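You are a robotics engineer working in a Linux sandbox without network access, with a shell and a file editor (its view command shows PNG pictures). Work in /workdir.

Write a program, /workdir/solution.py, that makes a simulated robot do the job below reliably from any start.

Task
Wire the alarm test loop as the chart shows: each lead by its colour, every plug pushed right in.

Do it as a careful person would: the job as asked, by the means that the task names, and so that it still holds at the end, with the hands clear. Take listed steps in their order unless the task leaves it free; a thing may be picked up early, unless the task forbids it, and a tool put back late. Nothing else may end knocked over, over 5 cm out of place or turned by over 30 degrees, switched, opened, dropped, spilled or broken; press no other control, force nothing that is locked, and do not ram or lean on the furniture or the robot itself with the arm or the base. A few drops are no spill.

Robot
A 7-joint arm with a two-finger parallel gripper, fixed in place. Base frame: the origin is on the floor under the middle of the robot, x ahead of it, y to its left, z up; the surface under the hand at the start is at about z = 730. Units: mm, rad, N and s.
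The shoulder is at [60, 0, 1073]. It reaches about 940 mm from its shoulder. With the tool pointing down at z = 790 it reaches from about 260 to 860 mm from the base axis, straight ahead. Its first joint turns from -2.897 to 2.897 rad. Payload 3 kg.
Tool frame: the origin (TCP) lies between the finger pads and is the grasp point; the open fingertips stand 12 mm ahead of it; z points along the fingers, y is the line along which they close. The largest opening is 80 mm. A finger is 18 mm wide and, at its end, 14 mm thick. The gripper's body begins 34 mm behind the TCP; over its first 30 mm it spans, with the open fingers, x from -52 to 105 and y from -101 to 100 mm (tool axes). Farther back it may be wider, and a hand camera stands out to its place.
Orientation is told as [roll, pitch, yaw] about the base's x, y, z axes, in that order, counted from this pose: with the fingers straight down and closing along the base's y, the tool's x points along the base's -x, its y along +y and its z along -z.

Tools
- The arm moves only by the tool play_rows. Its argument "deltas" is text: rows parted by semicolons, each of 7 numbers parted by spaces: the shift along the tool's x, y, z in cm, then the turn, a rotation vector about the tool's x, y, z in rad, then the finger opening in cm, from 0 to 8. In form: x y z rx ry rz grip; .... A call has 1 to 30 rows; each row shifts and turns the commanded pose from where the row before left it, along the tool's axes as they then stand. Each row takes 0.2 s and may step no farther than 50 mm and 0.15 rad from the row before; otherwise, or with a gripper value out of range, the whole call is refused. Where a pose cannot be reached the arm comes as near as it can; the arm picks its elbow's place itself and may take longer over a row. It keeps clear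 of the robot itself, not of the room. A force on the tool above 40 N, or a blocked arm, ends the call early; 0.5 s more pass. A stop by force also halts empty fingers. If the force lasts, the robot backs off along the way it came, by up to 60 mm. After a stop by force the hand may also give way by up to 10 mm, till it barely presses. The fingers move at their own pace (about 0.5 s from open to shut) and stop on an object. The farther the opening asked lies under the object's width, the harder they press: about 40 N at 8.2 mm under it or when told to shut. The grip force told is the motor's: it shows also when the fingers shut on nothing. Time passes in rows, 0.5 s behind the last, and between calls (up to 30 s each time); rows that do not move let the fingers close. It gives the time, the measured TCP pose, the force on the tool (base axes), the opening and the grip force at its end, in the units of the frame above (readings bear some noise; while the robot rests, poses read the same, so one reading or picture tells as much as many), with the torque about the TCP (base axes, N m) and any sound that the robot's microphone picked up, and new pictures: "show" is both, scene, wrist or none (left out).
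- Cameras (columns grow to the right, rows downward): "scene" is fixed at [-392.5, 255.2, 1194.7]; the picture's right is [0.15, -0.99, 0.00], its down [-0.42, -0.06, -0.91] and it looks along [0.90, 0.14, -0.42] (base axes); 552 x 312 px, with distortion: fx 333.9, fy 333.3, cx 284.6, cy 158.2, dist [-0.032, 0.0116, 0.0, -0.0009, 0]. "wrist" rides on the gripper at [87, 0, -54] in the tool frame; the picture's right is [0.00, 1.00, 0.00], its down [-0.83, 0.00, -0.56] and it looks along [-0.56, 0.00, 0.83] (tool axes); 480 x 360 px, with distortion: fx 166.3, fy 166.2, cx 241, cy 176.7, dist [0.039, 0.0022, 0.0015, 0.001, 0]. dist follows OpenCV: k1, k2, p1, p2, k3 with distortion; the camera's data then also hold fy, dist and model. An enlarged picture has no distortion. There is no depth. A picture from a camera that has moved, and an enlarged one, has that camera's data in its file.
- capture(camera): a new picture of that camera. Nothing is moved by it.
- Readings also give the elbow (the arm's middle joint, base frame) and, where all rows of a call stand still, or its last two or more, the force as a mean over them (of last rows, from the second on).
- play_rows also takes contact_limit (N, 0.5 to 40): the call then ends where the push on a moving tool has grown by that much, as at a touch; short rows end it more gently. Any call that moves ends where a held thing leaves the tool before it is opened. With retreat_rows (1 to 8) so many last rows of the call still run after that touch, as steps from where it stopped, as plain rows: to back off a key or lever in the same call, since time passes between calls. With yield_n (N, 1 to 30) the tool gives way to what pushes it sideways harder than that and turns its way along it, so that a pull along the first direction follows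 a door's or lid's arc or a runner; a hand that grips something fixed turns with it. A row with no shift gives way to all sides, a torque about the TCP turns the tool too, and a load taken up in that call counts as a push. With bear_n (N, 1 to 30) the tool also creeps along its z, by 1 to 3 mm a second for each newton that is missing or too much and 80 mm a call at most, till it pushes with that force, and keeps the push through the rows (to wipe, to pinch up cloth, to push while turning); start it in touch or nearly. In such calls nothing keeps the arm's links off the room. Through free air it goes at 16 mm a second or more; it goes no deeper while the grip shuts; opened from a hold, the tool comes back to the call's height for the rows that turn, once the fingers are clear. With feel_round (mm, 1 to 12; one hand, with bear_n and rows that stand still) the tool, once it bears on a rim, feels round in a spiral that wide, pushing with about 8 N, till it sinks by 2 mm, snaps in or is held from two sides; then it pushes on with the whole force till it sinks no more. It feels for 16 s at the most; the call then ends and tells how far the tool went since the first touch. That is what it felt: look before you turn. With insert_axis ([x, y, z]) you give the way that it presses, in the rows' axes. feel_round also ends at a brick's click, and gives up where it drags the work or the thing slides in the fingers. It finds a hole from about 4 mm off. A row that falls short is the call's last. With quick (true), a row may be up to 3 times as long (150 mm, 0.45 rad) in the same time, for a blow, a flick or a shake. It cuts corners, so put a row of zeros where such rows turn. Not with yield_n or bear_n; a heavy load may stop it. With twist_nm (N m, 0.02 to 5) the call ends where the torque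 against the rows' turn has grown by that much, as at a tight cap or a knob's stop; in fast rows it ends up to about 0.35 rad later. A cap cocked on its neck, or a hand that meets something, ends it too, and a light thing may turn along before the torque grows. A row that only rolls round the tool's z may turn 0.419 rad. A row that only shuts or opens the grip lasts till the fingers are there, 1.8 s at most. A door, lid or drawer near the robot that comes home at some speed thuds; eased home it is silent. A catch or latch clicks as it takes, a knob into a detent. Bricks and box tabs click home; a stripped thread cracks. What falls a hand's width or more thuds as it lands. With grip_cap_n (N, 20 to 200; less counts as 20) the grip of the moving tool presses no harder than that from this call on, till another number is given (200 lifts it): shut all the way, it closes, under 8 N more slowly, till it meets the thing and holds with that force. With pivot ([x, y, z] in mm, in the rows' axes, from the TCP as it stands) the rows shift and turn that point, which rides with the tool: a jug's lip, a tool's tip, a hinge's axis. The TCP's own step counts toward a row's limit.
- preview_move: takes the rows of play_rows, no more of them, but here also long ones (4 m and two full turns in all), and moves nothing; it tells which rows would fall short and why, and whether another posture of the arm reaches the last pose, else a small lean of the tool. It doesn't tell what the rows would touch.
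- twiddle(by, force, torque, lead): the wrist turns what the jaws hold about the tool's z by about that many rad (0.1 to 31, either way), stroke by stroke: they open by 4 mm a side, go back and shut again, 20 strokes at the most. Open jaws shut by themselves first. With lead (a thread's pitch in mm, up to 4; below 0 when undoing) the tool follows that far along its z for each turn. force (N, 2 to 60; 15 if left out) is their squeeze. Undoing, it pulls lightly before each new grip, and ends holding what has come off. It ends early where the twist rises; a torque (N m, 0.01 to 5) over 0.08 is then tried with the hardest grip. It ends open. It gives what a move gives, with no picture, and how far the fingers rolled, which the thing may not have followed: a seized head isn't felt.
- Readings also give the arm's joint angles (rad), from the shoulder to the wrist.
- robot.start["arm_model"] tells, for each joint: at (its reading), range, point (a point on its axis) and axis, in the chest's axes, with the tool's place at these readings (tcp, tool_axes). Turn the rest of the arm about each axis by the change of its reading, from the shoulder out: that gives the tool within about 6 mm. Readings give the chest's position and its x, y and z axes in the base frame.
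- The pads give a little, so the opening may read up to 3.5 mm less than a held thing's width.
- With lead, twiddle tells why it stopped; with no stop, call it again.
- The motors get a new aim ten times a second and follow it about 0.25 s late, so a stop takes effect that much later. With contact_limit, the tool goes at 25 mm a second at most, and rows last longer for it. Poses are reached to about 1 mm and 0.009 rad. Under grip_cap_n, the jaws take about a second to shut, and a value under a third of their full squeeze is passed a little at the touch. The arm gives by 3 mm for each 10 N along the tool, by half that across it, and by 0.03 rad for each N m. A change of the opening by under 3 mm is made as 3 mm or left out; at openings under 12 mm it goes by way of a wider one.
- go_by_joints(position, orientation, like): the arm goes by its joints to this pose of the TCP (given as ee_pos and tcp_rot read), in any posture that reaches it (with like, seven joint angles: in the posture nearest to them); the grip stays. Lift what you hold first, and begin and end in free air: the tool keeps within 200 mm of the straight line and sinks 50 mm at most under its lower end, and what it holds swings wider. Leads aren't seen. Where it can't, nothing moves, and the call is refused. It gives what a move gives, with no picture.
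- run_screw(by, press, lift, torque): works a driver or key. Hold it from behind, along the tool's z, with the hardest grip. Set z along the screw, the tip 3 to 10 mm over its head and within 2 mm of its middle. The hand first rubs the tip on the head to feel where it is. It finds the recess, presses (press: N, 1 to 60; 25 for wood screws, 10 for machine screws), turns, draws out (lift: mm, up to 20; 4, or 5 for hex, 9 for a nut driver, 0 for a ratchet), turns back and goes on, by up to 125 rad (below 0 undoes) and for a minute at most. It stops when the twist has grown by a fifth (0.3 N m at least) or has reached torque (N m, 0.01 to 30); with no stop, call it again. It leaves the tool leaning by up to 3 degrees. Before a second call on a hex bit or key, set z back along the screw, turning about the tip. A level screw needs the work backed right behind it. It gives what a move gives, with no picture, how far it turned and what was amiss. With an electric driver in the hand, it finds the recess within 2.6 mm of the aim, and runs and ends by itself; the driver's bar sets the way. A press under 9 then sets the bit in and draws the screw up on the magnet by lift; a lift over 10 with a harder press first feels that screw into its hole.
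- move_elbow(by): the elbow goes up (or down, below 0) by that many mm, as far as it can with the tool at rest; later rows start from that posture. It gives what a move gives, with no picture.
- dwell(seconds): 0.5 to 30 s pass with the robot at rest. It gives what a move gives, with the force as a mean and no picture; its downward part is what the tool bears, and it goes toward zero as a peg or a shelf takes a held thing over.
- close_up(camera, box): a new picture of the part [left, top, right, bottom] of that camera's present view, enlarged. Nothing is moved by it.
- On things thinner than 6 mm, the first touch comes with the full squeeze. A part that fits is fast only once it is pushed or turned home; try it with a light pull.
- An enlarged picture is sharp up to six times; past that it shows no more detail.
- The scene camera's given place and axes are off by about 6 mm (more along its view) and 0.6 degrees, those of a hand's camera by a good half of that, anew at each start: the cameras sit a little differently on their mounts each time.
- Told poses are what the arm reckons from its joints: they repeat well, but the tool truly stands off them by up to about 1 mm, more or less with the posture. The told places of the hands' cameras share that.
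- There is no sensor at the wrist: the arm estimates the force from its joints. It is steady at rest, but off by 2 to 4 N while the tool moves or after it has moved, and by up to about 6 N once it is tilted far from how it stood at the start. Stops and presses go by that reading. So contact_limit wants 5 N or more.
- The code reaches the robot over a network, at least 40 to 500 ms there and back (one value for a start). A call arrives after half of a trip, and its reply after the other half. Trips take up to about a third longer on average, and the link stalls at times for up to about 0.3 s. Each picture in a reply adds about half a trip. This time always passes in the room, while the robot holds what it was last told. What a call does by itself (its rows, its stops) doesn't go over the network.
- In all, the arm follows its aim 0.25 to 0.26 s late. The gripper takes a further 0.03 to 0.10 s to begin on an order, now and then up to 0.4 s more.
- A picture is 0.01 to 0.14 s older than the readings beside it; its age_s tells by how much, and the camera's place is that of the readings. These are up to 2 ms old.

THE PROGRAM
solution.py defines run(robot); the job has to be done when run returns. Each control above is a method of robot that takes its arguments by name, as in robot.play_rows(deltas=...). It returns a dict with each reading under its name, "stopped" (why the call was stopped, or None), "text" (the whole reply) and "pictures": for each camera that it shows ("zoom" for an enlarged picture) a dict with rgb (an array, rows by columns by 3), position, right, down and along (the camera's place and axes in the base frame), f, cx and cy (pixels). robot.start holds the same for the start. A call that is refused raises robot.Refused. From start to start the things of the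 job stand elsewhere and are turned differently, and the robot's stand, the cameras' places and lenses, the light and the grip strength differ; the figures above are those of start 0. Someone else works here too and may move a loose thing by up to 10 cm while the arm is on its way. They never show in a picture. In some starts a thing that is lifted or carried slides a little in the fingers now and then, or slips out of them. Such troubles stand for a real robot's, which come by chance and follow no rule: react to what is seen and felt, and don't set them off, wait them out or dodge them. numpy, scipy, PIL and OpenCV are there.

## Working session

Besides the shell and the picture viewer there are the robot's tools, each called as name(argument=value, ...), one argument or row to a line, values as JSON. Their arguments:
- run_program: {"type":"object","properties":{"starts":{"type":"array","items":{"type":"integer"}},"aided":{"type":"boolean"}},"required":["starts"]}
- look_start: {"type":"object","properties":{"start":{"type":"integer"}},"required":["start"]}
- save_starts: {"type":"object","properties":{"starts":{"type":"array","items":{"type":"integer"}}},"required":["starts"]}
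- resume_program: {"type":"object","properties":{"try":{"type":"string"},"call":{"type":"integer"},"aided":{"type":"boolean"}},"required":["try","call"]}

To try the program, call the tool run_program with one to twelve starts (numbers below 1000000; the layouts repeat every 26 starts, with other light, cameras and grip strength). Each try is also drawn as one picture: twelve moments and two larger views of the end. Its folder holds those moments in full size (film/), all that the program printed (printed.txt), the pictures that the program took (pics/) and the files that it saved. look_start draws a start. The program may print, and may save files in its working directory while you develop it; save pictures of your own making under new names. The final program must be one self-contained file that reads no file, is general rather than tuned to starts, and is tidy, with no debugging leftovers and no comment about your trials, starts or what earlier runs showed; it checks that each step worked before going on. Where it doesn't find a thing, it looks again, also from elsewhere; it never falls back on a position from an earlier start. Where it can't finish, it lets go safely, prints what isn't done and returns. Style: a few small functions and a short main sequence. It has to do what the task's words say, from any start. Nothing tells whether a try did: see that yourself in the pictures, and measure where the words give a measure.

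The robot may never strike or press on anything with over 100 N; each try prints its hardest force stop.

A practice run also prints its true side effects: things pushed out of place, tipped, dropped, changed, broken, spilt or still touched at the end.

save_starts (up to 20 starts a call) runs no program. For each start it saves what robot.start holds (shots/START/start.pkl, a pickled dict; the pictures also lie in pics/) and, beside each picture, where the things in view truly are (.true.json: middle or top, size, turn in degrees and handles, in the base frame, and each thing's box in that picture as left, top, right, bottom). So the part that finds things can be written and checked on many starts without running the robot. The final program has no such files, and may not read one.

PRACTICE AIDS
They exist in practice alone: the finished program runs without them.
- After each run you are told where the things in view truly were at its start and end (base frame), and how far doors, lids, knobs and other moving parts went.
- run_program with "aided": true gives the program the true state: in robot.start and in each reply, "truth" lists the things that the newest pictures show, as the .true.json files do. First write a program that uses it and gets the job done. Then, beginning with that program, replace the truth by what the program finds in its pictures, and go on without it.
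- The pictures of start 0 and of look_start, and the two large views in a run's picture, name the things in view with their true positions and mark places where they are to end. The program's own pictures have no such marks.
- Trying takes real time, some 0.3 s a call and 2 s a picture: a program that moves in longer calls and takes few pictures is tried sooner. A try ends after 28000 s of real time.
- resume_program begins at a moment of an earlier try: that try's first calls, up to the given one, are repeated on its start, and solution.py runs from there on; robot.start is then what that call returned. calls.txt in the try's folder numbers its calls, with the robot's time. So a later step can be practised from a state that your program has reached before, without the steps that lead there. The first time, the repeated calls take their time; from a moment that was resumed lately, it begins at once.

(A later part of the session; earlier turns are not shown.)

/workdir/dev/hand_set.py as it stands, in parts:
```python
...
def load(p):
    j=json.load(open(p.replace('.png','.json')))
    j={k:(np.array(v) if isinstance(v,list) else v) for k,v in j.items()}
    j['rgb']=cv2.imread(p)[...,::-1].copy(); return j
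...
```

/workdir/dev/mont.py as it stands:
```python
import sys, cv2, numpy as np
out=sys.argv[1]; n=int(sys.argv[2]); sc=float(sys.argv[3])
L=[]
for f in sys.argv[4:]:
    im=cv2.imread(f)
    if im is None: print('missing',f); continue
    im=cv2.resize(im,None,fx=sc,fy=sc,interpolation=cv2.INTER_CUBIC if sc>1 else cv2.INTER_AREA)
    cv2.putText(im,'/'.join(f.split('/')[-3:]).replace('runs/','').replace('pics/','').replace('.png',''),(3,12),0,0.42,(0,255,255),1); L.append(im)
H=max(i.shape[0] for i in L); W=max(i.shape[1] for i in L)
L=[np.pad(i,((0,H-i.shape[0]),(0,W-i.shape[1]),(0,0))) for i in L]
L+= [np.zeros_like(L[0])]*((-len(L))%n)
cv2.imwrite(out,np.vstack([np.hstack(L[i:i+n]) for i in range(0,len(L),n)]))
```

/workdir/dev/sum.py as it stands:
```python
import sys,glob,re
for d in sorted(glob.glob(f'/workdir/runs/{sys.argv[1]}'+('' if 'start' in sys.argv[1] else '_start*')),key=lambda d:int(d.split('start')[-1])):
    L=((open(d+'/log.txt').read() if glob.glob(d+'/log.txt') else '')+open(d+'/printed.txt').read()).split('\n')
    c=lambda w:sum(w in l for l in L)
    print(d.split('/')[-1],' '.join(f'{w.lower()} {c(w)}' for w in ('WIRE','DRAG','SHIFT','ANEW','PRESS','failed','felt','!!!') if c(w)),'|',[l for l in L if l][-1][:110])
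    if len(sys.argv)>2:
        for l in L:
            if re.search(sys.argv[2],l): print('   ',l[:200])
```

```bash
cd /workdir; cp -r src dev/src_035; python3 dev/sum.py 035 'failed|no snap|way (None|False)|ANEW|PRESS|hooked|!!!.*F at|thud|out of|SHIFT' | cut -c1-130; grep -E '#' runs/035_start2012/log.txt | cut -c1-90
```

```text
035_start12 wire 10 drag 1 shift 1 felt 2 !!! 4 | 1150 gaps [-0.5 -1.2 -1.2 -0.4 -1.2 -0.6 -0.4 -1.9 -2.1 -1.6]
    242 #3 SHIFT green [-110.1 -83.1] -142.14 c3.0 z15 [49.9 10.0 0.0] 32
035_start2002 wire 10 drag 1 shift 1 anew 1 !!! 2 | 1067 gaps [-0.3 -0.9 -0.9 -0.1 -1.2 -0.5 -0.2 -1.4 -1.7 -0.9]
    194 #3 SHIFT green [-177.5 -93.5] -133.16 c1.3 z17 [-133.2 0.0 0.0] 26
    753 #11 PLUG_ANEW c0.0 z40 [90.0 15.0 0.0] 24 1 yellow [139.3 -158.0] -17.69
035_start2003 wire 10 drag 3 shift 1 !!! 1 | 1147 gaps [0.1 -0.5 -0.6 0.3 -0.2 0.3 -0.0 -1.2 -1.2 -0.9]
    725 #11 SHIFT green [-334.9 -44.6] -175.55 c3.0 z15 [16.4 10.0 0.0] 32
035_start2004 wire 10 drag 3 press 1 felt 1 !!! 2 | 982 gaps [-0.1 -0.4 -0.5 -0.6 -1.5 -0.9 -1.2 -2.5 -3.0 -2.1]
    735 #12 PRESS_IN c0.0 z40 [90.0 15.0 0.0] 24 0 1.53
035_start2005 wire 10 drag 2 felt 1 !!! 2 | 1044 gaps [-0.4 -1.1 -1.1 -0.1 -1.1 -0.5 -0.5 -1.7 -1.8 -1.3]
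035_start2006 wire 10 drag 1 felt 1 !!! 3 | 1009 gaps [-0.5 -1.2 -1.5 -0.3 -1.1 -0.5 -0.2 -1.2 -1.6 -0.9]
035_start2007 wire 10 drag 2 | 1027 gaps [-0.8 -1.3 -1.2 -0.0 -0.9 -0.6 -0.6 -1.8 -2.4 -1.4]
035_start2008 wire 10 drag 1 felt 1 !!! 2 | 963 gaps [-0.3 -0.9 -0.8 -0.3 -1.3 -0.6 -0.4 -1.5 -1.7 -1.1]
035_start2009 wire 10 drag 2 shift 1 felt 1 !!! 3 | 1025 gaps [0.0 -0.6 -0.7 -1.3 -2.3 -2.0 -1.9 -3.2 -3.8 -3.2]
    104 #2 SHIFT orange [-171.3 -106.8] -167.62 c2.9 z17 [12.4 0.0 0.0] 26
035_start2010 wire 10 felt 1 !!! 2 | 906 gaps [-0.0 -0.5 -0.6 -0.2 -0.8 -0.5 -0.5 -1.5 -1.7 -1.1]
035_start2011 wire 10 drag 1 shift 1 felt 1 !!! 2 | 1060 gaps [-0.0 -0.5 -0.8 0.2 -0.6 -0.3 0.3 -1.4 -1.7 -0.6]
    67 #1 SHIFT orange [-182.4 -104.2] -163.66 c2.7 z18 [16.3 10.0 0.0] 26
035_start2012 wire 10 drag 14 shift 1 felt 2 !!! 5 | 1436 gaps [0.3 -0.5 -0.5 -0.0 -0.7 -0.3 -0.1 -1.6 -1.7 -1.0]
    1040 #22 SHIFT orange [-109.0 -158.0] -90.04 c1.5 z17 [90.0 0.0 0.0] 26
28 #0 WIRE red [148.9 -121.7] -5.81 c3.0 z18 [-5.8 10.0 0.0] 26 0 red [89.6 -128.0] -13.17
112 #1 WIRE red [80.9 -125.4] 7.31 c2.7 z18 [7.3 10.0 0.0] 26 5
160 #2 WIRE yellow [308.5 -216.0] 0.00 c1.4 z15 [0.0 10.0 0.0] 26 1 yellow [146.2 -134.0] 
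249 #3 WIRE yellow [124.0 -101.0] 0.00 c7.1 z18 [24.0 10.0 0.0] 40 2
303 #4 WIRE blue [-333.2 -235.5] -173.37 c2.3 z16 [-173.4 20.0 0.0] 26 8 blue [-133.1 -176
389 #5 WIRE blue [-136.1 -174.0] -160.47 c2.6 z18 [-160.5 10.0 0.0] 26 7
446 #6 DRAG [215.1 -86.7 15.5] [90.0 14.0] [-28.3 -28.3 0.0]
479 #7 DRAG [-180.5 -93.3 14.6] [90.0 6.0] [-0.0 -40.0 0.0]
510 #8 DRAG [186.1 -116.0 14.6] [90.0 6.0] [-40.0 0.0 0.0]
541 #9 WIRE green [306.4 -144.6] 4.10 c1.4 z15 [4.1 10.0 0.0] 26 6 green [-272.3 -158.0] -
626 #10 WIRE green [-265.7 -128.6] 173.79 c1.6 z15 [173.8 10.0 0.0] 26 3
678 #11 DRAG [-178.3 -112.3 15.5] [90.0 14.0] [15.3 -37.0 0.0]
712 #12 DRAG [-186.0 -109.3 15.5] [90.0 14.0] [40.0 0.0 0.0]
747 #13 DRAG [-135.1 -78.4 14.6] [90.0 6.0] [40.0 0.0 0.0]
780 #14 DRAG [-132.0 -97.8 14.6] [60.0 6.0] [37.0 -15.3 0.0]
814 #15 DRAG [165.8 -120.5 14.6] [105.0 6.0] [-37.0 15.3 0.0]
846 #16 DRAG [-114.1 -116.3 14.6] [105.0 6.0] [-15.3 37.0 0.0]
880 #17 DRAG [142.2 -104.8 14.6] [90.0 6.0] [-40.0 0.0 0.0]
912 #18 DRAG [-117.0 -113.2 14.6] [90.0 6.0] [28.3 28.3 0.0]
944 #19 DRAG [122.9 -109.5 15.5] [75.0 14.0] [40.0 0.0 0.0]
976 #20 DRAG [157.8 -117.8 14.6] [105.0 6.0] [37.0 15.3 0.0]
1007 #21 DRAG [-91.7 -103.6 14.6] [105.0 6.0] [-37.0 15.3 0.0]
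1040 #22 SHIFT orange [-109.0 -158.0] -90.04 c1.5 z17 [90.0 0.0 0.0] 26
1114 #23 WIRE orange [-264.5 -142.0] -175.71 c4.7 z16 [-175.7 25.0 -14.0] 26 9 orange [-81
1202 #24 WIRE orange [-69.7 -136.5] -121.88 c3.8 z18 [-121.9 10.0 0.0] 21 4
1436 #25 END
```

run_program(
  starts=[2014,2015,2016,2017,2018,2019,2020,2021,2022,2023,2024,2025],
)

```text
start 2014: the program ran to its end; ended at 1321 s after 644 calls; force stops 1, the hardest at 46 N; side effects: none; picture: runs/036_start2014/film.png
truly, at the start (base frame, mm): red lead middle [354.0, 399.0, 734.0]; red plug middle [119.0, 379.0, 737.0], turned 94.0 degrees; red plug middle [590.0, 410.0, 737.0], turned 93.0 degrees; yellow lead middle [518.0, 348.0, 735.0]; yellow plug middle [318.0, 464.0, 737.0], turned 61.0 degrees; yellow plug middle [731.0, 335.0, 737.0], turned 116.0 degrees; green lead middle [546.0, 489.0, 733.0]; green plug middle [311.0, 485.0, 737.0], turned 88.0 degrees; green plug middle [782.0, 500.0, 737.0], turned 92.0 degrees; blue lead middle [360.0, 305.0, 733.0]; blue plug middle [125.0, 288.0, 737.0], turned 94.0 degrees; blue plug middle [593.0, 339.0, 737.0], turned 103.0 degrees; orange lead middle [459.0, 421.0, 733.0]; orange plug middle [228.0, 374.0, 737.0], turned 99.0 degrees; orange plug middle [690.0, 472.0, 737.0], turned 102.0 degrees; yellow dust cap middle [35.0, 370.0, 744.0], turned 0.0 degrees
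truly, at the end (base frame, mm): red lead middle [326.0, 423.0, 745.0]; red plug middle [165.0, 516.0, 761.0], turned 0.0 degrees; red plug middle [489.0, 516.0, 761.0], turned -180.0 degrees; yellow lead middle [315.0, 406.0, 745.0]; yellow plug middle [298.0, 516.0, 761.0], turned -180.0 degrees; yellow plug middle [223.0, 516.0, 761.0], turned 177.0 degrees; green lead middle [455.0, 401.0, 742.0]; green plug middle [564.0, 516.0, 761.0], turned -178.0 degrees; green plug middle [356.0, 516.0, 761.0], turned -180.0 degrees; blue lead middle [651.0, 390.0, 741.0]; blue plug middle [697.0, 516.0, 761.0], turned 0.0 degrees; blue plug middle [622.0, 516.0, 761.0], turned -180.0 degrees; orange lead middle [597.0, 424.0, 749.0]; orange plug middle [431.0, 516.0, 761.0], turned 0.0 degrees; orange plug middle [755.0, 516.0, 761.0], turned -179.0 degrees

start 2015: the program ran to its end; ended at 1230 s after 632 calls; force stops 0; side effects: none; picture: runs/036_start2015/film.png
truly, at the start (base frame, mm): red lead middle [380.0, 437.0, 733.0]; red plug middle [144.0, 455.0, 737.0], turned 85.0 degrees; red plug middle [615.0, 416.0, 737.0], turned 85.0 degrees; yellow lead middle [553.0, 298.0, 733.0]; yellow plug middle [318.0, 281.0, 737.0], turned 99.0 degrees; yellow plug middle [789.0, 303.0, 737.0], turned 91.0 degrees; green lead middle [503.0, 490.0, 733.0]; green plug middle [267.0, 491.0, 737.0], turned 90.0 degrees; green plug middle [739.0, 491.0, 737.0], turned 90.0 degrees; blue lead middle [468.0, 312.0, 733.0]; blue plug middle [233.0, 296.0, 737.0], turned 97.0 degrees; blue plug middle [704.0, 327.0, 737.0], turned 94.0 degrees; orange lead middle [510.0, 410.0, 733.0]; orange plug middle [275.0, 436.0, 737.0], turned 84.0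 degrees; orange plug middle [745.0, 386.0, 737.0], turned 84.0 degrees
truly, at the end (base frame, mm): red lead middle [326.0, 425.0, 741.0]; red plug middle [489.0, 516.0, 761.0], turned 0.0 degrees; red plug middle [165.0, 516.0, 761.0], turned 180.0 degrees; yellow lead middle [281.0, 392.0, 742.0]; yellow plug middle [298.0, 516.0, 761.0], turned 0.0 degrees; yellow plug middle [223.0, 516.0, 761.0], turned -180.0 degrees; green lead middle [458.0, 395.0, 744.0]; green plug middle [564.0, 516.0, 761.0], turned 0.0 degrees; green plug middle [356.0, 516.0, 761.0], turned -180.0 degrees; blue lead middle [632.0, 395.0, 740.0]; blue plug middle [697.0, 516.0, 761.0], turned 0.0 degrees; blue plug middle [622.0, 516.0, 761.0], turned -180.0 degrees; orange lead middle [595.0, 425.0, 746.0]; orange plug middle [431.0, 516.0, 761.0], turned 0.0 degrees; orange plug middle [755.0, 516.0, 761.0], turned -180.0 degrees

start 2016: the program ran to its end; ended at 1300 s after 600 calls; force stops 0; side effects: none; picture: runs/036_start2016/film.png
truly, at the start (base frame, mm): red lead middle [355.0, 452.0, 733.0]; red plug middle [122.0, 418.0, 737.0], turned 98.0 degrees; red plug middle [588.0, 486.0, 737.0], turned 91.0 degrees; yellow lead middle [483.0, 290.0, 733.0]; yellow plug middle [247.0, 280.0, 737.0], turned 93.0 degrees; yellow plug middle [718.0, 301.0, 737.0], turned 93.0 degrees; green lead middle [500.0, 373.0, 733.0]; green plug middle [264.0, 367.0, 737.0], turned 92.0 degrees; green plug middle [736.0, 381.0, 737.0], turned 92.0 degrees; blue lead middle [394.0, 308.0, 733.0]; blue plug middle [158.0, 296.0, 737.0], turned 93.0 degrees; blue plug middle [629.0, 322.0, 737.0], turned 93.0 degrees; orange lead middle [447.0, 460.0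, 734.0]; orange plug middle [220.0, 467.0, 737.0], turned 106.0 degrees; orange plug middle [667.0, 473.0, 737.0], turned 117.0 degrees
truly, at the end (base frame, mm): red lead middle [326.0, 425.0, 742.0]; red plug middle [165.0, 516.0, 761.0], turned 0.0 degrees; red plug middle [489.0, 516.0, 761.0], turned -180.0 degrees; yellow lead middle [287.0, 395.0, 741.0]; yellow plug middle [298.0, 516.0, 761.0], turned 0.0 degrees; yellow plug middle [223.0, 516.0, 761.0], turned 180.0 degrees; green lead middle [430.0, 416.0, 743.0]; green plug middle [564.0, 516.0, 761.0], turned 0.0 degrees; green plug middle [356.0, 516.0, 761.0], turned -180.0 degrees; blue lead middle [671.0, 386.0, 751.0]; blue plug middle [697.0, 516.0, 761.0], turned 0.0 degrees; blue plug middle [622.0, 516.0, 761.0], turned 180.0 degrees; orange lead middle [595.0, 424.0, 741.0]; orange plug middle [431.0, 516.0, 761.0], turned 0.0 degrees; orange plug middle [755.0, 516.0, 761.0], turned -180.0 degrees

start 2017: the program ran to its end; ended at 1056 s after 538 calls; force stops 0; side effects: none; picture: runs/036_start2017/film.png
truly, at the start (base frame, mm): red lead middle [519.0, 493.0, 733.0]; red plug middle [283.0, 500.0, 737.0], turned 88.0 degrees; red plug middle [755.0, 486.0, 737.0], turned 88.0 degrees; yellow lead middle [450.0, 291.0, 733.0]; yellow plug middle [214.0, 298.0, 737.0], turned 89.0 degrees; yellow plug middle [686.0, 286.0, 737.0], turned 89.0 degrees; green lead middle [524.0, 342.0, 733.0]; green plug middle [288.0, 352.0, 737.0], turned 88.0 degrees; green plug middle [759.0, 333.0, 737.0], turned 88.0 degrees; blue lead middle [389.0, 434.0, 733.0]; blue plug middle [156.0, 429.0, 737.0], turned 82.0 degrees; blue plug middle [620.0, 472.0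, 737.0], turned 92.0 degrees; orange lead middle [522.0, 389.0, 734.0]; orange plug middle [312.0, 474.0, 737.0], turned 59.0 degrees; orange plug middle [741.0, 418.0, 737.0], turned 113.0 degrees; yellow dust cap middle [35.0, 370.0, 744.0], turned 0.0 degrees
truly, at the end (base frame, mm): red lead middle [324.0, 430.0, 744.0]; red plug middle [165.0, 516.0, 761.0], turned 179.0 degrees; red plug middle [489.0, 516.0, 761.0], turned 1.0 degrees; yellow lead middle [287.0, 395.0, 743.0]; yellow plug middle [298.0, 516.0, 761.0], turned 0.0 degrees; yellow plug middle [223.0, 516.0, 761.0], turned -180.0 degrees; green lead middle [460.0, 396.0, 746.0]; green plug middle [356.0, 516.0, 761.0], turned -180.0 degrees; green plug middle [564.0, 516.0, 761.0], turned 0.0 degrees; blue lead middle [629.0, 397.0, 743.0]; blue plug middle [697.0, 516.0, 761.0], turned 0.0 degrees; blue plug middle [622.0, 516.0, 761.0], turned 179.0 degrees; orange lead middle [594.0, 426.0, 742.0]; orange plug middle [431.0, 516.0, 761.0], turned 0.0 degrees; orange plug middle [755.0, 516.0, 761.0], turned -180.0 degrees

start 2018: the program ran to its end; ended at 1053 s after 520 calls; force stops 0; side effects: none; picture: runs/036_start2018/film.png
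truly, at the start (base frame, mm): red lead middle [325.0, 418.0, 734.0]; red plug middle [90.0, 417.0, 737.0], turned 88.0 degrees; red plug middle [551.0, 467.0, 737.0], turned 113.0 degrees; yellow lead middle [451.0, 280.0, 733.0]; yellow plug middle [216.0, 287.0, 737.0], turned 88.0 degrees; yellow plug middle [687.0, 275.0, 737.0], turned 88.0 degrees; green lead middle [464.0, 431.0, 734.0]; green plug middle [240.0, 497.0, 737.0], turned 83.0 degrees; green plug middle [691.0, 398.0, 737.0], turned 93.0 degrees; blue lead middle [377.0, 360.0, 733.0]; blue plug middle [141.0, 372.0, 737.0], turned 87.0 degrees; blue plug middle [613.0, 350.0, 737.0], turned 87.0 degrees; orange lead middle [427.0, 438.0, 733.0]; orange plug middle [194.0, 456.0, 737.0], turned 90.0 degrees; orange plug middle [659.0, 449.0, 737.0], turned 95.0 degrees
truly, at the end (base frame, mm): red lead middle [278.0, 423.0, 742.0]; red plug middle [115.0, 516.0, 761.0], turned 0.0 degrees; red plug middle [439.0, 516.0, 761.0], turned -179.0 degrees; yellow lead middle [220.0, 389.0, 742.0]; yellow plug middle [248.0, 516.0, 761.0], turned 0.0 degrees; yellow plug middle [173.0, 516.0, 761.0], turned -180.0 degrees; green lead middle [408.0, 395.0, 744.0]; green plug middle [306.0, 516.0, 761.0], turned 0.0 degrees; green plug middle [514.0, 516.0, 761.0], turned -180.0 degrees; blue lead middle [616.0, 389.0, 742.0]; blue plug middle [572.0, 516.0, 761.0], turned 0.0 degrees; blue plug middle [647.0, 516.0, 761.0], turned -180.0 degrees; orange lead middle [546.0, 423.0, 746.0]; orange plug middle [705.0, 516.0, 761.0], turned 0.0 degrees; orange plug middle [381.0, 516.0, 761.0], turned 180.0 degrees

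start 2019: the program ran to its end; ended at 1092 s after 548 calls; force stops 0; side effects: none; picture: runs/036_start2019/film.png
truly, at the start (base frame, mm): red lead middle [280.0, 467.0, 733.0]; red plug middle [47.0, 480.0, 737.0], turned 92.0 degrees; red plug middle [511.0, 469.0, 737.0], turned 103.0 degrees; yellow lead middle [307.0, 286.0, 733.0]; yellow plug middle [71.0, 286.0, 737.0], turned 90.0 degrees; yellow plug middle [543.0, 288.0, 737.0], turned 90.0 degrees; green lead middle [357.0, 390.0, 733.0]; green plug middle [121.0, 387.0, 737.0], turned 91.0 degrees; green plug middle [593.0, 394.0, 737.0], turned 91.0 degrees; blue lead middle [399.0, 351.0, 733.0]; blue plug middle [163.0, 347.0, 737.0], turned 91.0 degrees; blue plug middle [635.0, 357.0, 737.0], turned 91.0 degrees; orange lead middle [356.0, 472.0, 734.0]; orange plug middle [125.0, 432.0, 737.0], turned 91.0 degrees; orange plug middle [587.0, 506.0, 737.0], turned 88.0 degrees; yellow dust cap middle [-65.0, 370.0, 744.0], turned 0.0 degrees
truly, at the end (base frame, mm): red lead middle [226.0, 426.0, 741.0]; red plug middle [389.0, 516.0, 761.0], turned 0.0 degrees; red plug middle [65.0, 516.0, 761.0], turned -180.0 degrees; yellow lead middle [211.0, 459.0, 741.0]; yellow plug middle [123.0, 516.0, 761.0], turned 0.0 degrees; yellow plug middle [198.0, 516.0, 761.0], turned 180.0 degrees; green lead middle [363.0, 396.0, 742.0]; green plug middle [256.0, 516.0, 761.0], turned 0.0 degrees; green plug middle [464.0, 516.0, 761.0], turned 180.0 degrees; blue lead middle [571.0, 391.0, 740.0]; blue plug middle [522.0, 516.0, 761.0], turned 0.0 degrees; blue plug middle [597.0, 516.0, 761.0], turned -180.0 degrees; orange lead middle [495.0, 423.0, 747.0];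 orange plug middle [655.0, 516.0, 761.0], turned 0.0 degrees; orange plug middle [331.0, 516.0, 761.0], turned 180.0 degrees

start 2020: the program ran to its end; ended at 1043 s after 502 calls; force stops 0; side effects: none; picture: runs/036_start2020/film.png
truly, at the start (base frame, mm): red lead middle [391.0, 493.0, 733.0]; red plug middle [156.0, 478.0, 737.0], turned 93.0 degrees; red plug middle [627.0, 505.0, 737.0], turned 93.0 degrees; yellow lead middle [474.0, 299.0, 733.0]; yellow plug middle [243.0, 346.0, 737.0], turned 70.0 degrees; yellow plug middle [709.0, 282.0, 737.0], turned 87.0 degrees; green lead middle [379.0, 345.0, 733.0]; green plug middle [151.0, 289.0, 737.0], turned 101.0 degrees; green plug middle [611.0, 382.0, 737.0], turned 89.0 degrees; blue lead middle [316.0, 342.0, 733.0]; blue plug middle [80.0, 355.0, 737.0], turned 85.0 degrees; blue plug middle [550.0, 318.0, 737.0], turned 83.0 degrees; orange lead middle [488.0, 452.0, 733.0]; orange plug middle [253.0, 477.0, 737.0], turned 85.0 degrees; orange plug middle [723.0, 430.0, 737.0], turned 84.0 degrees; yellow dust cap middle [-15.0, 370.0, 744.0], turned 0.0 degrees
truly, at the end (base frame, mm): red lead middle [277.0, 424.0, 742.0]; red plug middle [115.0, 516.0, 761.0], turned 0.0 degrees; red plug middle [439.0, 516.0, 761.0], turned 180.0 degrees; yellow lead middle [216.0, 389.0, 743.0]; yellow plug middle [248.0, 516.0, 761.0], turned 0.0 degrees; yellow plug middle [173.0, 516.0, 761.0], turned 180.0 degrees; green lead middle [409.0, 401.0, 747.0]; green plug middle [514.0, 516.0, 761.0], turned -180.0 degrees; green plug middle [306.0, 516.0, 761.0], turned -1.0 degrees; blue lead middle [574.0, 447.0, 746.0]; blue plug middle [647.0, 516.0, 761.0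], turned 0.0 degrees; blue plug middle [572.0, 516.0, 761.0], turned -180.0 degrees; orange lead middle [546.0, 423.0, 744.0]; orange plug middle [705.0, 516.0, 761.0], turned 0.0 degrees; orange plug middle [381.0, 516.0, 761.0], turned 180.0 degrees

start 2021: the program ran to its end; ended at 1025 s after 564 calls; force stops 0; side effects: none; picture: runs/036_start2021/film.png
truly, at the start (base frame, mm): red lead middle [371.0, 477.0, 733.0]; red plug middle [139.0, 496.0, 737.0], turned 94.0 degrees; red plug middle [603.0, 466.0, 737.0], turned 96.0 degrees; yellow lead middle [467.0, 304.0, 733.0]; yellow plug middle [231.0, 294.0, 737.0], turned 93.0 degrees; yellow plug middle [703.0, 316.0, 737.0], turned 93.0 degrees; green lead middle [453.0, 381.0, 733.0]; green plug middle [217.0, 384.0, 737.0], turned 89.0 degrees; green plug middle [689.0, 379.0, 737.0], turned 89.0 degrees; blue lead middle [349.0, 331.0, 733.0]; blue plug middle [113.0, 339.0, 737.0], turned 88.0 degrees; blue plug middle [585.0, 325.0, 737.0], turned 88.0 degrees; orange lead middle [461.0, 464.0, 734.0]; orange plug middle [231.0, 473.0, 737.0], turned 70.0 degrees; orange plug middle [692.0, 505.0, 737.0], turned 95.0 degrees; yellow dust cap middle [-15.0, 370.0, 744.0], turned 0.0 degrees
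truly, at the end (base frame, mm): red lead middle [271.0, 423.0, 746.0]; red plug middle [115.0, 516.0, 761.0], turned 0.0 degrees; red plug middle [439.0, 516.0, 761.0], turned -175.0 degrees; yellow lead middle [229.0, 391.0, 742.0]; yellow plug middle [248.0, 516.0, 761.0], turned 0.0 degrees; yellow plug middle [173.0, 516.0, 761.0], turned -180.0 degrees; green lead middle [414.0, 397.0, 743.0]; green plug middle [306.0, 516.0, 761.0], turned 1.0 degrees; green plug middle [514.0, 516.0, 761.0], turned -180.0 degrees; blue lead middle [622.0, 389.0, 742.0]; blue plug middle [572.0, 516.0, 761.0], turned 0.0 degrees; blue plug middle [647.0, 516.0, 761.0], turned -180.0 degrees; orange lead middle [546.0, 429.0, 744.0]; orange plug middle [705.0, 516.0, 761.0], turned -172.0 degrees; orange plug middle [381.0, 516.0, 761.0], turned -179.0 degrees

start 2022: the program ran to its end; ended at 924 s after 499 calls; force stops 0; side effects: none; picture: runs/036_start2022/film.png
truly, at the start (base frame, mm): red lead middle [359.0, 445.0, 733.0]; red plug middle [123.0, 430.0, 737.0], turned 93.0 degrees; red plug middle [594.0, 459.0, 737.0], turned 93.0 degrees; yellow lead middle [470.0, 295.0, 733.0]; yellow plug middle [234.0, 298.0, 737.0], turned 90.0 degrees; yellow plug middle [706.0, 294.0, 737.0], turned 90.0 degrees; green lead middle [542.0, 372.0, 734.0]; green plug middle [309.0, 355.0, 737.0], turned 100.0 degrees; green plug middle [776.0, 362.0, 737.0], turned 90.0 degrees; blue lead middle [434.0, 365.0, 733.0]; blue plug middle [209.0, 376.0, 737.0], turned 107.0 degrees; blue plug middle [661.0, 345.0, 737.0], turned 100.0 degrees; orange lead middle [444.0, 491.0, 733.0]; orange plug middle [208.0, 503.0, 737.0], turned 87.0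 degrees; orange plug middle [679.0, 481.0, 737.0], turned 87.0 degrees
truly, at the end (base frame, mm): red lead middle [328.0, 425.0, 743.0]; red plug middle [165.0, 516.0, 761.0], turned 0.0 degrees; red plug middle [489.0, 516.0, 761.0], turned -180.0 degrees; yellow lead middle [278.0, 390.0, 742.0]; yellow plug middle [298.0, 516.0, 761.0], turned 0.0 degrees; yellow plug middle [223.0, 516.0, 761.0], turned 180.0 degrees; green lead middle [461.0, 397.0, 745.0]; green plug middle [356.0, 516.0, 761.0], turned 0.0 degrees; green plug middle [564.0, 516.0, 761.0], turned 1.0 degrees; blue lead middle [670.0, 388.0, 743.0]; blue plug middle [622.0, 516.0, 761.0], turned -1.0 degrees; blue plug middle [697.0, 516.0, 761.0], turned -180.0 degrees; orange lead middle [596.0, 427.0, 743.0]; orange plug middle [431.0, 516.0, 761.0], turned -180.0 degrees; orange plug middle [755.0, 516.0, 761.0], turned 0.0 degrees

start 2023: the program ran to its end; ended at 1150 s after 534 calls; force stops 0; side effects: none; picture: runs/036_start2023/film.png
truly, at the start (base frame, mm): red lead middle [409.0, 400.0, 733.0]; red plug middle [173.0, 395.0, 737.0], turned 91.0 degrees; red plug middle [642.0, 427.0, 737.0], turned 106.0 degrees; yellow lead middle [425.0, 284.0, 733.0]; yellow plug middle [661.0, 287.0, 737.0], turned 91.0 degrees; green lead middle [507.0, 428.0, 733.0]; green plug middle [278.0, 485.0, 737.0], turned 76.0 degrees; green plug middle [737.0, 374.0, 737.0], turned 77.0 degrees; blue lead middle [398.0, 329.0, 733.0]; blue plug middle [162.0, 335.0, 737.0], turned 89.0 degrees; blue plug middle [634.0, 325.0, 737.0], turned 89.0 degrees; orange lead middle [396.0, 498.0, 733.0]; orange plug middle [160.0, 496.0, 737.0], turned 91.0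 degrees; orange plug middle [632.0, 502.0, 737.0], turned 91.0 degrees
truly, at the end (base frame, mm): red lead middle [327.0, 425.0, 743.0]; red plug middle [165.0, 516.0, 761.0], turned 0.0 degrees; red plug middle [489.0, 516.0, 761.0], turned -180.0 degrees; yellow lead middle [279.0, 391.0, 742.0]; yellow plug middle [223.0, 516.0, 761.0], turned 0.0 degrees; yellow plug middle [298.0, 516.0, 761.0], turned -180.0 degrees; green lead middle [465.0, 396.0, 742.0]; green plug middle [356.0, 516.0, 761.0], turned 0.0 degrees; green plug middle [564.0, 516.0, 761.0], turned -179.0 degrees; blue lead middle [672.0, 389.0, 742.0]; blue plug middle [622.0, 516.0, 761.0], turned 0.0 degrees; blue plug middle [697.0, 516.0, 761.0], turned -179.0 degrees; orange lead middle [596.0, 428.0, 743.0]; orange plug middle [755.0, 516.0, 761.0], turned -180.0 degrees; orange plug middle [431.0, 516.0, 761.0], turned 0.0 degrees

start 2024: the program ran to its end; ended at 959 s after 500 calls; force stops 0; side effects: none; picture: runs/036_start2024/film.png
truly, at the start (base frame, mm): red lead middle [377.0, 446.0, 733.0]; red plug middle [145.0, 422.0, 737.0], turned 96.0 degrees; red plug middle [603.0, 404.0, 739.0], turned 65.0 degrees; yellow lead middle [526.0, 300.0, 733.0]; yellow plug middle [291.0, 278.0, 737.0], turned 96.0 degrees; yellow plug middle [761.0, 324.0, 737.0], turned 96.0 degrees; green lead middle [433.0, 385.0, 733.0]; green plug middle [197.0, 380.0, 737.0], turned 91.0 degrees; green plug middle [669.0, 391.0, 737.0], turned 92.0 degrees; blue lead middle [425.0, 324.0, 733.0]; blue plug middle [189.0, 322.0, 737.0], turned 91.0 degrees; blue plug middle [661.0, 328.0, 737.0], turned 91.0 degrees; orange lead middle [541.0, 472.0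, 734.0]; orange plug middle [308.0, 432.0, 737.0], turned 100.0 degrees; orange plug middle [774.0, 505.0, 737.0], turned 98.0 degrees
truly, at the end (base frame, mm): red lead middle [328.0, 423.0, 748.0]; red plug middle [165.0, 516.0, 761.0], turned 0.0 degrees; red plug middle [489.0, 516.0, 761.0], turned -180.0 degrees; yellow lead middle [286.0, 395.0, 741.0]; yellow plug middle [298.0, 516.0, 761.0], turned 0.0 degrees; yellow plug middle [223.0, 516.0, 761.0], turned 180.0 degrees; green lead middle [466.0, 396.0, 743.0]; green plug middle [564.0, 516.0, 761.0], turned 0.0 degrees; green plug middle [356.0, 516.0, 761.0], turned -180.0 degrees; blue lead middle [673.0, 390.0, 742.0]; blue plug middle [622.0, 516.0, 761.0], turned 0.0 degrees; blue plug middle [697.0, 516.0, 761.0], turned -180.0 degrees; orange lead middle [597.0, 426.0, 741.0]; orange plug middle [755.0, 516.0, 761.0], turned 0.0 degrees; orange plug middle [431.0, 516.0, 761.0], turned -180.0 degrees

start 2025: the program ran to its end; ended at 1392 s after 647 calls; force stops 1, the hardest at 40 N; side effects: none; picture: runs/036_start2025/film.png
truly, at the start (base frame, mm): red lead middle [303.0, 509.0, 733.0]; red plug middle [68.0, 508.0, 737.0], turned 91.0 degrees; red plug middle [533.0, 469.0, 737.0], turned 69.0 degrees; yellow lead middle [465.0, 337.0, 733.0]; yellow plug middle [229.0, 333.0, 737.0], turned 91.0 degrees; yellow plug middle [700.0, 344.0, 737.0], turned 91.0 degrees; green lead middle [413.0, 423.0, 733.0]; green plug middle [177.0, 429.0, 737.0], turned 89.0 degrees; green plug middle [649.0, 418.0, 737.0], turned 89.0 degrees; blue lead middle [336.0, 367.0, 733.0]; blue plug middle [100.0, 366.0, 737.0], turned 90.0 degrees; blue plug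 middle [572.0, 368.0, 737.0], turned 90.0 degrees; orange lead middle [430.0, 531.0, 733.0]; orange plug middle [194.0, 540.0, 737.0], turned 88.0 degrees; orange plug middle [665.0, 523.0, 737.0], turned 88.0 degrees; yellow dust cap middle [-15.0, 420.0, 744.0], turned 0.0 degrees
truly, at the end (base frame, mm): red lead middle [275.0, 477.0, 747.0]; red plug middle [115.0, 566.0, 761.0], turned 11.0 degrees; red plug middle [439.0, 566.0, 761.0], turned 179.0 degrees; yellow lead middle [241.0, 446.0, 741.0]; yellow plug middle [248.0, 566.0, 761.0], turned 0.0 degrees; yellow plug middle [173.0, 566.0, 761.0], turned 180.0 degrees; green lead middle [413.0, 445.0, 744.0]; green plug middle [306.0, 566.0, 761.0], turned 0.0 degrees; green plug middle [514.0, 566.0, 761.0], turned -180.0 degrees; blue lead middle [571.0, 484.0, 739.0]; blue plug middle [647.0, 566.0, 761.0], turned 0.0 degrees; blue plug middle [572.0, 566.0, 761.0], turned -180.0 degrees; orange lead middle [554.0, 475.0, 747.0]; orange plug middle [705.0, 566.0, 761.0], turned 6.0 degrees; orange plug middle [381.0, 566.0, 761.0], turned 3.0 degrees
```

```bash
cd /workdir; python3 dev/sum.py 036 'failed|no snap|way (None|False)|ANEW|PRESS|hooked|!!!.*F at|thud|out of' | cut -c1-150; for s in 2004 2009 2010; do grep -h ' row ' runs/035_start$s/log.txt;  python3 -c "
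import pickle;k=pickle.load(open('runs/035_start$s/s00.pkl','rb'));print(k['row'],k['fix'].round(4))"; done
```

```text
036_start2014 wire 10 drag 9 !!! 10 | 1321 gaps [-0.9 -1.5 -1.5 -0.3 -1.1 -0.6 -0.6 -1.7 -2.0 -1.5]
    826 hooked
    842 hooked
    921 !!! {'stopped': 'stopped in row 1: F at 46 N ; '} [370.9 382.4 796.4] [-12.3 13.3 -2.3]
    922 hooked
036_start2015 wire 12 drag 4 failed 2 felt 2 !!! 5 | 1230 gaps [-0.6 -1.2 -1.2 -0.4 -1.0 -0.6 -0.1 -1.4 -1.6 -1.0]
    178 no snap
    180 way False
    180 failed None
    635 way None
    635 failed None
036_start2016 wire 11 drag 5 failed 1 felt 1 !!! 5 | 1300 gaps [-0.6 -1.1 -1.2 -0.6 -1.2 -0.9 -0.9 -2.3 -2.4 -1.2]
    891 failed stopped in row 7: the force on the tool changed by as much as was asked; the commanded pose now lies on the row's line, as far along as
036_start2017 wire 10 drag 2 shift 1 felt 1 !!! 2 | 1056 gaps [0.3 -0.3 -0.4 0.1 -0.5 -0.0 0.6 -0.5 -0.5 -0.0]
036_start2018 wire 10 drag 1 shift 1 !!! 1 | 1053 gaps [-0.4 -0.9 -1.2 -0.1 -0.7 -0.3 -0.4 -1.7 -2.2 -1.4]
036_start2019 wire 10 drag 4 felt 1 !!! 2 | 1092 gaps [-0.7 -1.2 -1.2 -0.4 -1.5 -0.9 -0.3 -1.5 -1.7 -1.0]
036_start2020 wire 10 drag 1 !!! 1 | 1043 gaps [0.1 -0.5 -0.6 -0.0 -1.0 -0.6 -0.3 -1.7 -2.1 -1.2]
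036_start2021 wire 10 drag 2 shift 1 press 1 felt 1 !!! 4 | 1025 gaps [-0.2 -0.6 -0.6 0.0 -0.7 -0.1 0.2 -0.9 -1.2 -0.6]
    411 no snap
    421 #7 PRESS_IN c0.0 z40 [90.0 15.0 0.0] 24 5 1.51
036_start2022 wire 10 drag 1 felt 1 !!! 3 | 924 gaps [-0.5 -1.2 -1.0 -0.5 -1.2 -0.8 -0.2 -1.2 -1.6 -0.9]
036_start2023 wire 10 drag 2 shift 1 felt 1 !!! 3 | 1150 gaps [-0.2 -1.1 -0.9 -0.3 -0.9 -0.3 -0.2 -1.1 -1.2 -0.8]
036_start2024 wire 10 drag 1 felt 1 !!! 2 | 959 gaps [-0.2 -0.9 -0.9 -0.0 -0.9 -0.6 0.2 -1.4 -1.4 -0.8]
036_start2025 wire 12 drag 3 shift 2 felt 3 !!! 12 | 1392 gaps [-0.5 -1.2 -1.1 -0.8 -1.6 -1.0 -0.5 -1.7 -1.9 -1.1]
    247 !!! {'out of reach, approached as far as the arm can': 'row 20 (row 20: joint 1 at its end (1 is at the shoulder); short by 12.0 mm and 0.0 ra
    249 !!! {'out of reach, approached as far as the arm can': 'row 2 (row 2: joint 1 at its end (1 is at the shoulder); short by 5.0 mm and 0.0 rad)'
    250 !!! {'heard': 'thud'} [608.9 393.9 864.0] [-0.8 -1.1 1.0]
    261 !!! {'out of reach, approached as far as the arm can': 'row 5 (row 5: joint 1 at its end (1 is at the shoulder); short by 10.0 mm and 0.0 rad)
    261 hooked
    267 !!! {'out of reach, approached as far as the arm can': 'row 10 (row 10: joint 1, 2 at its end (1 is at the shoulder); short by 14.0 mm and 0.0
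    606 !!! {'stopped': 'stopped in row 14: F at 40 N ; '} [143.2 401.5 750.8] [0.2 -1.2 1.3]
    977 no snap
15 row [410.0 520.2 730.0 -0.0] [1.6 1.5 -11.6] 0.63 33
453 !!! {'stopped': "stopped in row 14: the force on the tool changed by as much as was asked; the commanded pose now lies on the row's line, as far along as the tool got"} [705.3 480.7 770.0] [-1.9 -4.1 1.1]
458 !!! {'stopped': 'stopped in row 2: it sank and bears again, or is held from two sides; '} [704.8 487.7 771.0] [-1.0 -4.9 -1.9]
[ 4.09962055e+02  5.20180342e+02  7.29995822e+02 -2.02300738e-03] [ 1.56950e+00  1.47210e+00 -1.15903e+01 -3.00000e-04 -2.10000e-03
 -7.00000e-04]
18 row [359.2 519.3 730.0 -0.0] [3.1 -3.5 -0.1] 0.88 31
699 !!! {'stopped': "stopped in row 13: the force on the tool changed by as much as was asked; the commanded pose now lies on the row's line, as far along as the tool got"} [522.4 484.6 767.1] [0.4 -0.2 -0.7]
782 !!! {'stopped': "stopped in row 13: the force on the tool changed by as much as was asked; the commanded pose now lies on the row's line, as far along as the tool got"} [656.7 470.6 770.2] [0.0 1.1 1.4]
787 !!! {'stopped': 'stopped in row 2: it sank and bears again, or is held from two sides; '} [655.7 488.1 770.4] [-2.0 -3.6 -0.3]
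[ 3.59178271e+02  5.19268106e+02  7.29998513e+02 -4.12078203e-03] [ 3.0773e+00 -3.4928e+00 -6.6000e-02  2.0000e-04 -1.6000e-03 -2.0000e-04]
19 row [411.4 519.7 730.0 -0.0] [-0.1 -1.5 0.9] 0.34 32
225 !!! {'stopped': "stopped in row 9: the force on the tool changed by as much as was asked; the commanded pose now lies on the row's line, as far along as the tool got"} [707.8 471.5 768.3] [-1.7 -3.0 -2.0]
230 !!! {'stopped': 'stopped in row 2: it sank and bears again, or is held from two sides; '} [706.3 490.0 769.1] [-3.2 -6.4 -2.8]
[ 4.11432573e+02  5.19668726e+02  7.29999139e+02 -2.52992888e-03] [-5.5400e-02 -1.4762e+00  8.8100e-01 -1.4000e-03  3.1000e-03  2.4000e-03]
```

```bash
cd /workdir && grep -B8 -A6 'F at' runs/036_start2014/log.txt | cut -c1-170;  grep -B8 -A6 'F at' runs/036_start2025/log.txt | cut -c1-170; python3 dev/mont.py dev/m.png 3 0.6 runs/035_start2012/b{06,07,08,09,11,12,13,14,15,16,17,18,19,21,22}.png
```

```text
842 hooked
863 seat 9 14.94 8.51 0.58
863 #14 DRAG [-74.8 -166.2 14.6] [60.0 6.0] [0.0 40.0 0.0]
878 dragged [0.0 40.0 -0.0] [-0.5 -5.0 8.8] 0.00
899 seat 9 19.35 15.46 0.53
899 #15 DRAG [-76.3 -141.8 14.6] [30.0 6.0] [15.3 -37.0 0.0]
915 !!! {'stopped': "stopped in row 8: the force on the tool changed by as much as was asked; the commanded pose now lies on the row's line, as far along as the tool got"
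915 dragged [3.9 -17.1 4.3] [-6.0 5.7 4.3] 0.00
921 !!! {'stopped': 'stopped in row 1: F at 46 N ; '} [370.9 382.4 796.4] [-12.3 13.3 -2.3]
922 !!! {'stopped': "stopped in row 1: the force on the tool changed by as much as was asked; the commanded pose now lies on the row's line, as far along as the tool got"
922 hooked
924 !!! {'stopped': "stopped in row 3: the force on the tool changed by as much as was asked; the commanded pose now lies on the row's line, as far along as the tool got"
942 seat 9 11.93 16.01 0.59
942 #16 DRAG [194.6 -58.8 16.2] [105.0 22.0] [-49.7 -120.1 0.0]
960 dragged [-49.7 -120.1 -0.0] [1.4 2.1 5.0] 0.00
574   push 4.50 of 21.03 [-4.6 -15.4 1.3] 0.00 None
576   push 7.70 of 21.03 [-1.0 -11.0 -1.2] 0.00 None
577   push 11.60 of 21.03 [-1.6 -10.1 -0.4] 0.00 None
578   push 14.80 of 21.03 [-1.7 -10.4 -1.4] 0.00 snap
579   push 15.50 of 21.03 [-1.6 -16.5 0.2] 0.00 None
580   push 15.60 of 21.03 [-3.9 -24.1 2.0] 0.03 None
592 #8 WIRE orange [-271.0 -168.0] -180.00 c3.5 z16 [-180.0 25.0 -8.0] 40 9 orange [-84.9 -146.0] -164.13
602 again [-0.4 -0.2 -0.0] 1.00
606 !!! {'stopped': 'stopped in row 14: F at 40 N ; '} [143.2 401.5 750.8] [0.2 -1.2 1.3]
618 #9 DRAG [-173.2 -155.8 14.6] [105.0 6.0] [28.3 -28.3 0.0]
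636 dragged [28.3 -28.3 -0.0] [-2.5 1.6 2.9] 0.00
655 #10 WIRE red [245.4 -198.7] 19.48 c1.9 z15 [19.5 10.0 0.0] 21 0 red [84.9 -146.0] -15.87
662 again [0.2 -0.2 0.0] 0.99
666 down [-0.3 -0.3 -0.1] [-1.0 -1.5 1.8]
668 gap 12.70
```

View /workdir/dev/m.png

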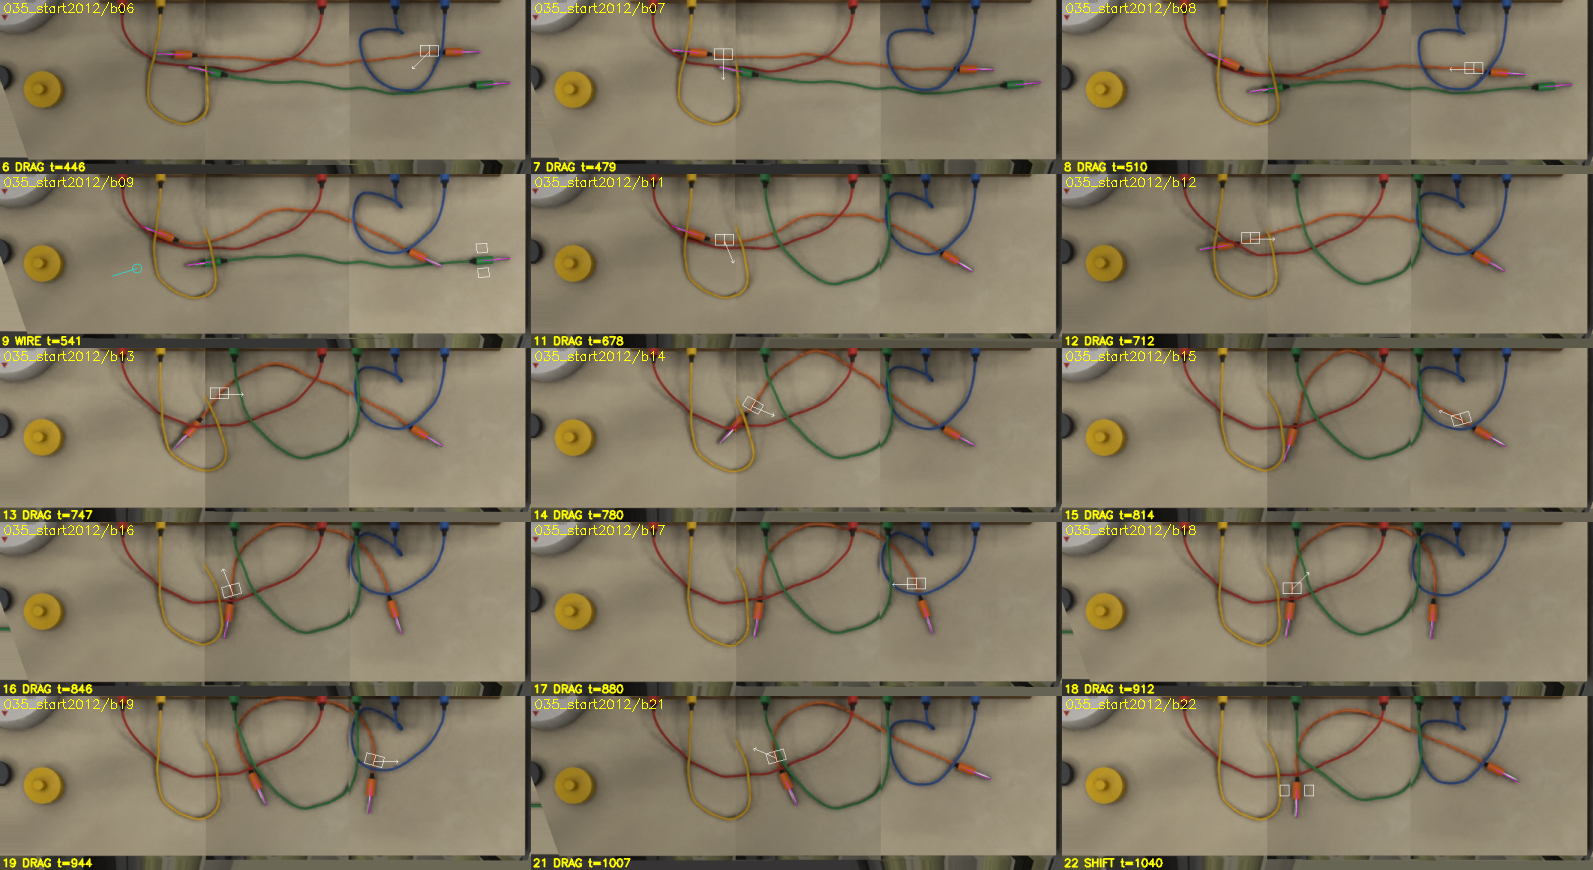

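```bash
cd /workdir && awk '$1>=150 && $1<=300' runs/036_start2025/log.txt | cut -c1-260; awk '$2>=165 && $2<=275' runs/036_start2025/calls.txt | cut -c1-60 | tr '\n' ';'; echo; grep -l 'joint 1' runs/0[23]*/log.txt | tr '\n' ' '
```

```text
191 #3 SHIFT red [-333.5 -60.0] -180.00 c3.0 z15 [12.0 10.0 0.0] 32
201 again [0.8 -0.7 0.0] 0.99
205 down [0.7 -1.0 -0.6] [-1.6 -1.1 1.5]
206 gap 12.70
247 !!! {'out of reach, approached as far as the arm can': 'row 20 (row 20: joint 1 at its end (1 is at the shoulder); short by 12.0 mm and 0.0 rad)'} [606.6 395.1 868.5] [-0.9 -0.9 0.9]
249 !!! {'out of reach, approached as far as the arm can': 'row 2 (row 2: joint 1 at its end (1 is at the shoulder); short by 5.0 mm and 0.0 rad)'} [609.1 393.8 864.0] [-0.8 -0.5 0.5]
250 !!! {'heard': 'thud'} [608.9 393.9 864.0] [-0.8 -1.1 1.0]
261 !!! {'out of reach, approached as far as the arm can': 'row 5 (row 5: joint 1 at its end (1 is at the shoulder); short by 10.0 mm and 0.0 rad)'} [609.3 392.8 920.6] [0.4 -1.3 1.1]
261 hooked
267 !!! {'out of reach, approached as far as the arm can': 'row 10 (row 10: joint 1, 2 at its end (1 is at the shoulder); short by 14.0 mm and 0.0 rad)'} [611.0 391.7 799.7] [0.6 -1.6 0.8]
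289 #4 WIRE yellow [281.0 -225.0] 0.04 c1.4 z15 [0.0 10.0 0.0] 26 1 yellow [147.6 -128.0] -13.17
297 again [-0.1 -0.4 0.0] 1.00
70 167.0 s play_rows;71 170.8 s play_rows;72 172.1 s play_rows;73 175.1 s play_rows;74 176.5 s play_rows;75 182.5 s play_rows;76 185.8 s go_by_joints;77 186.1 s close_up;78 188.4 s play_rows;79 188.7 s close_up;80 190.8 s play_rows;81 191.2 s close_up;82 195.9 s play_rows;83 199.1 s go_by_joints;84 200.7 s play_rows;85 201.0 s close_up;86 204.9 s play_rows;87 206.3 s play_rows;88 210.3 s play_rows;89 228.2 s play_rows;90 235.1 s play_rows;91 236.2 s play_rows;92 242.6 s play_rows;93 247.4 s play_rows;94 248.6 s play_rows;95 250.0 s play_rows;96 253.8 s play_rows;97 255.3 s play_rows;98 260.9 s play_rows;99 266.8 s play_rows;100 268.0 s play_rows;101 269.6 s play_rows;102 271.1 s play_rows;
runs/034_start125/log.txt runs/036_start2025/log.txt 
```

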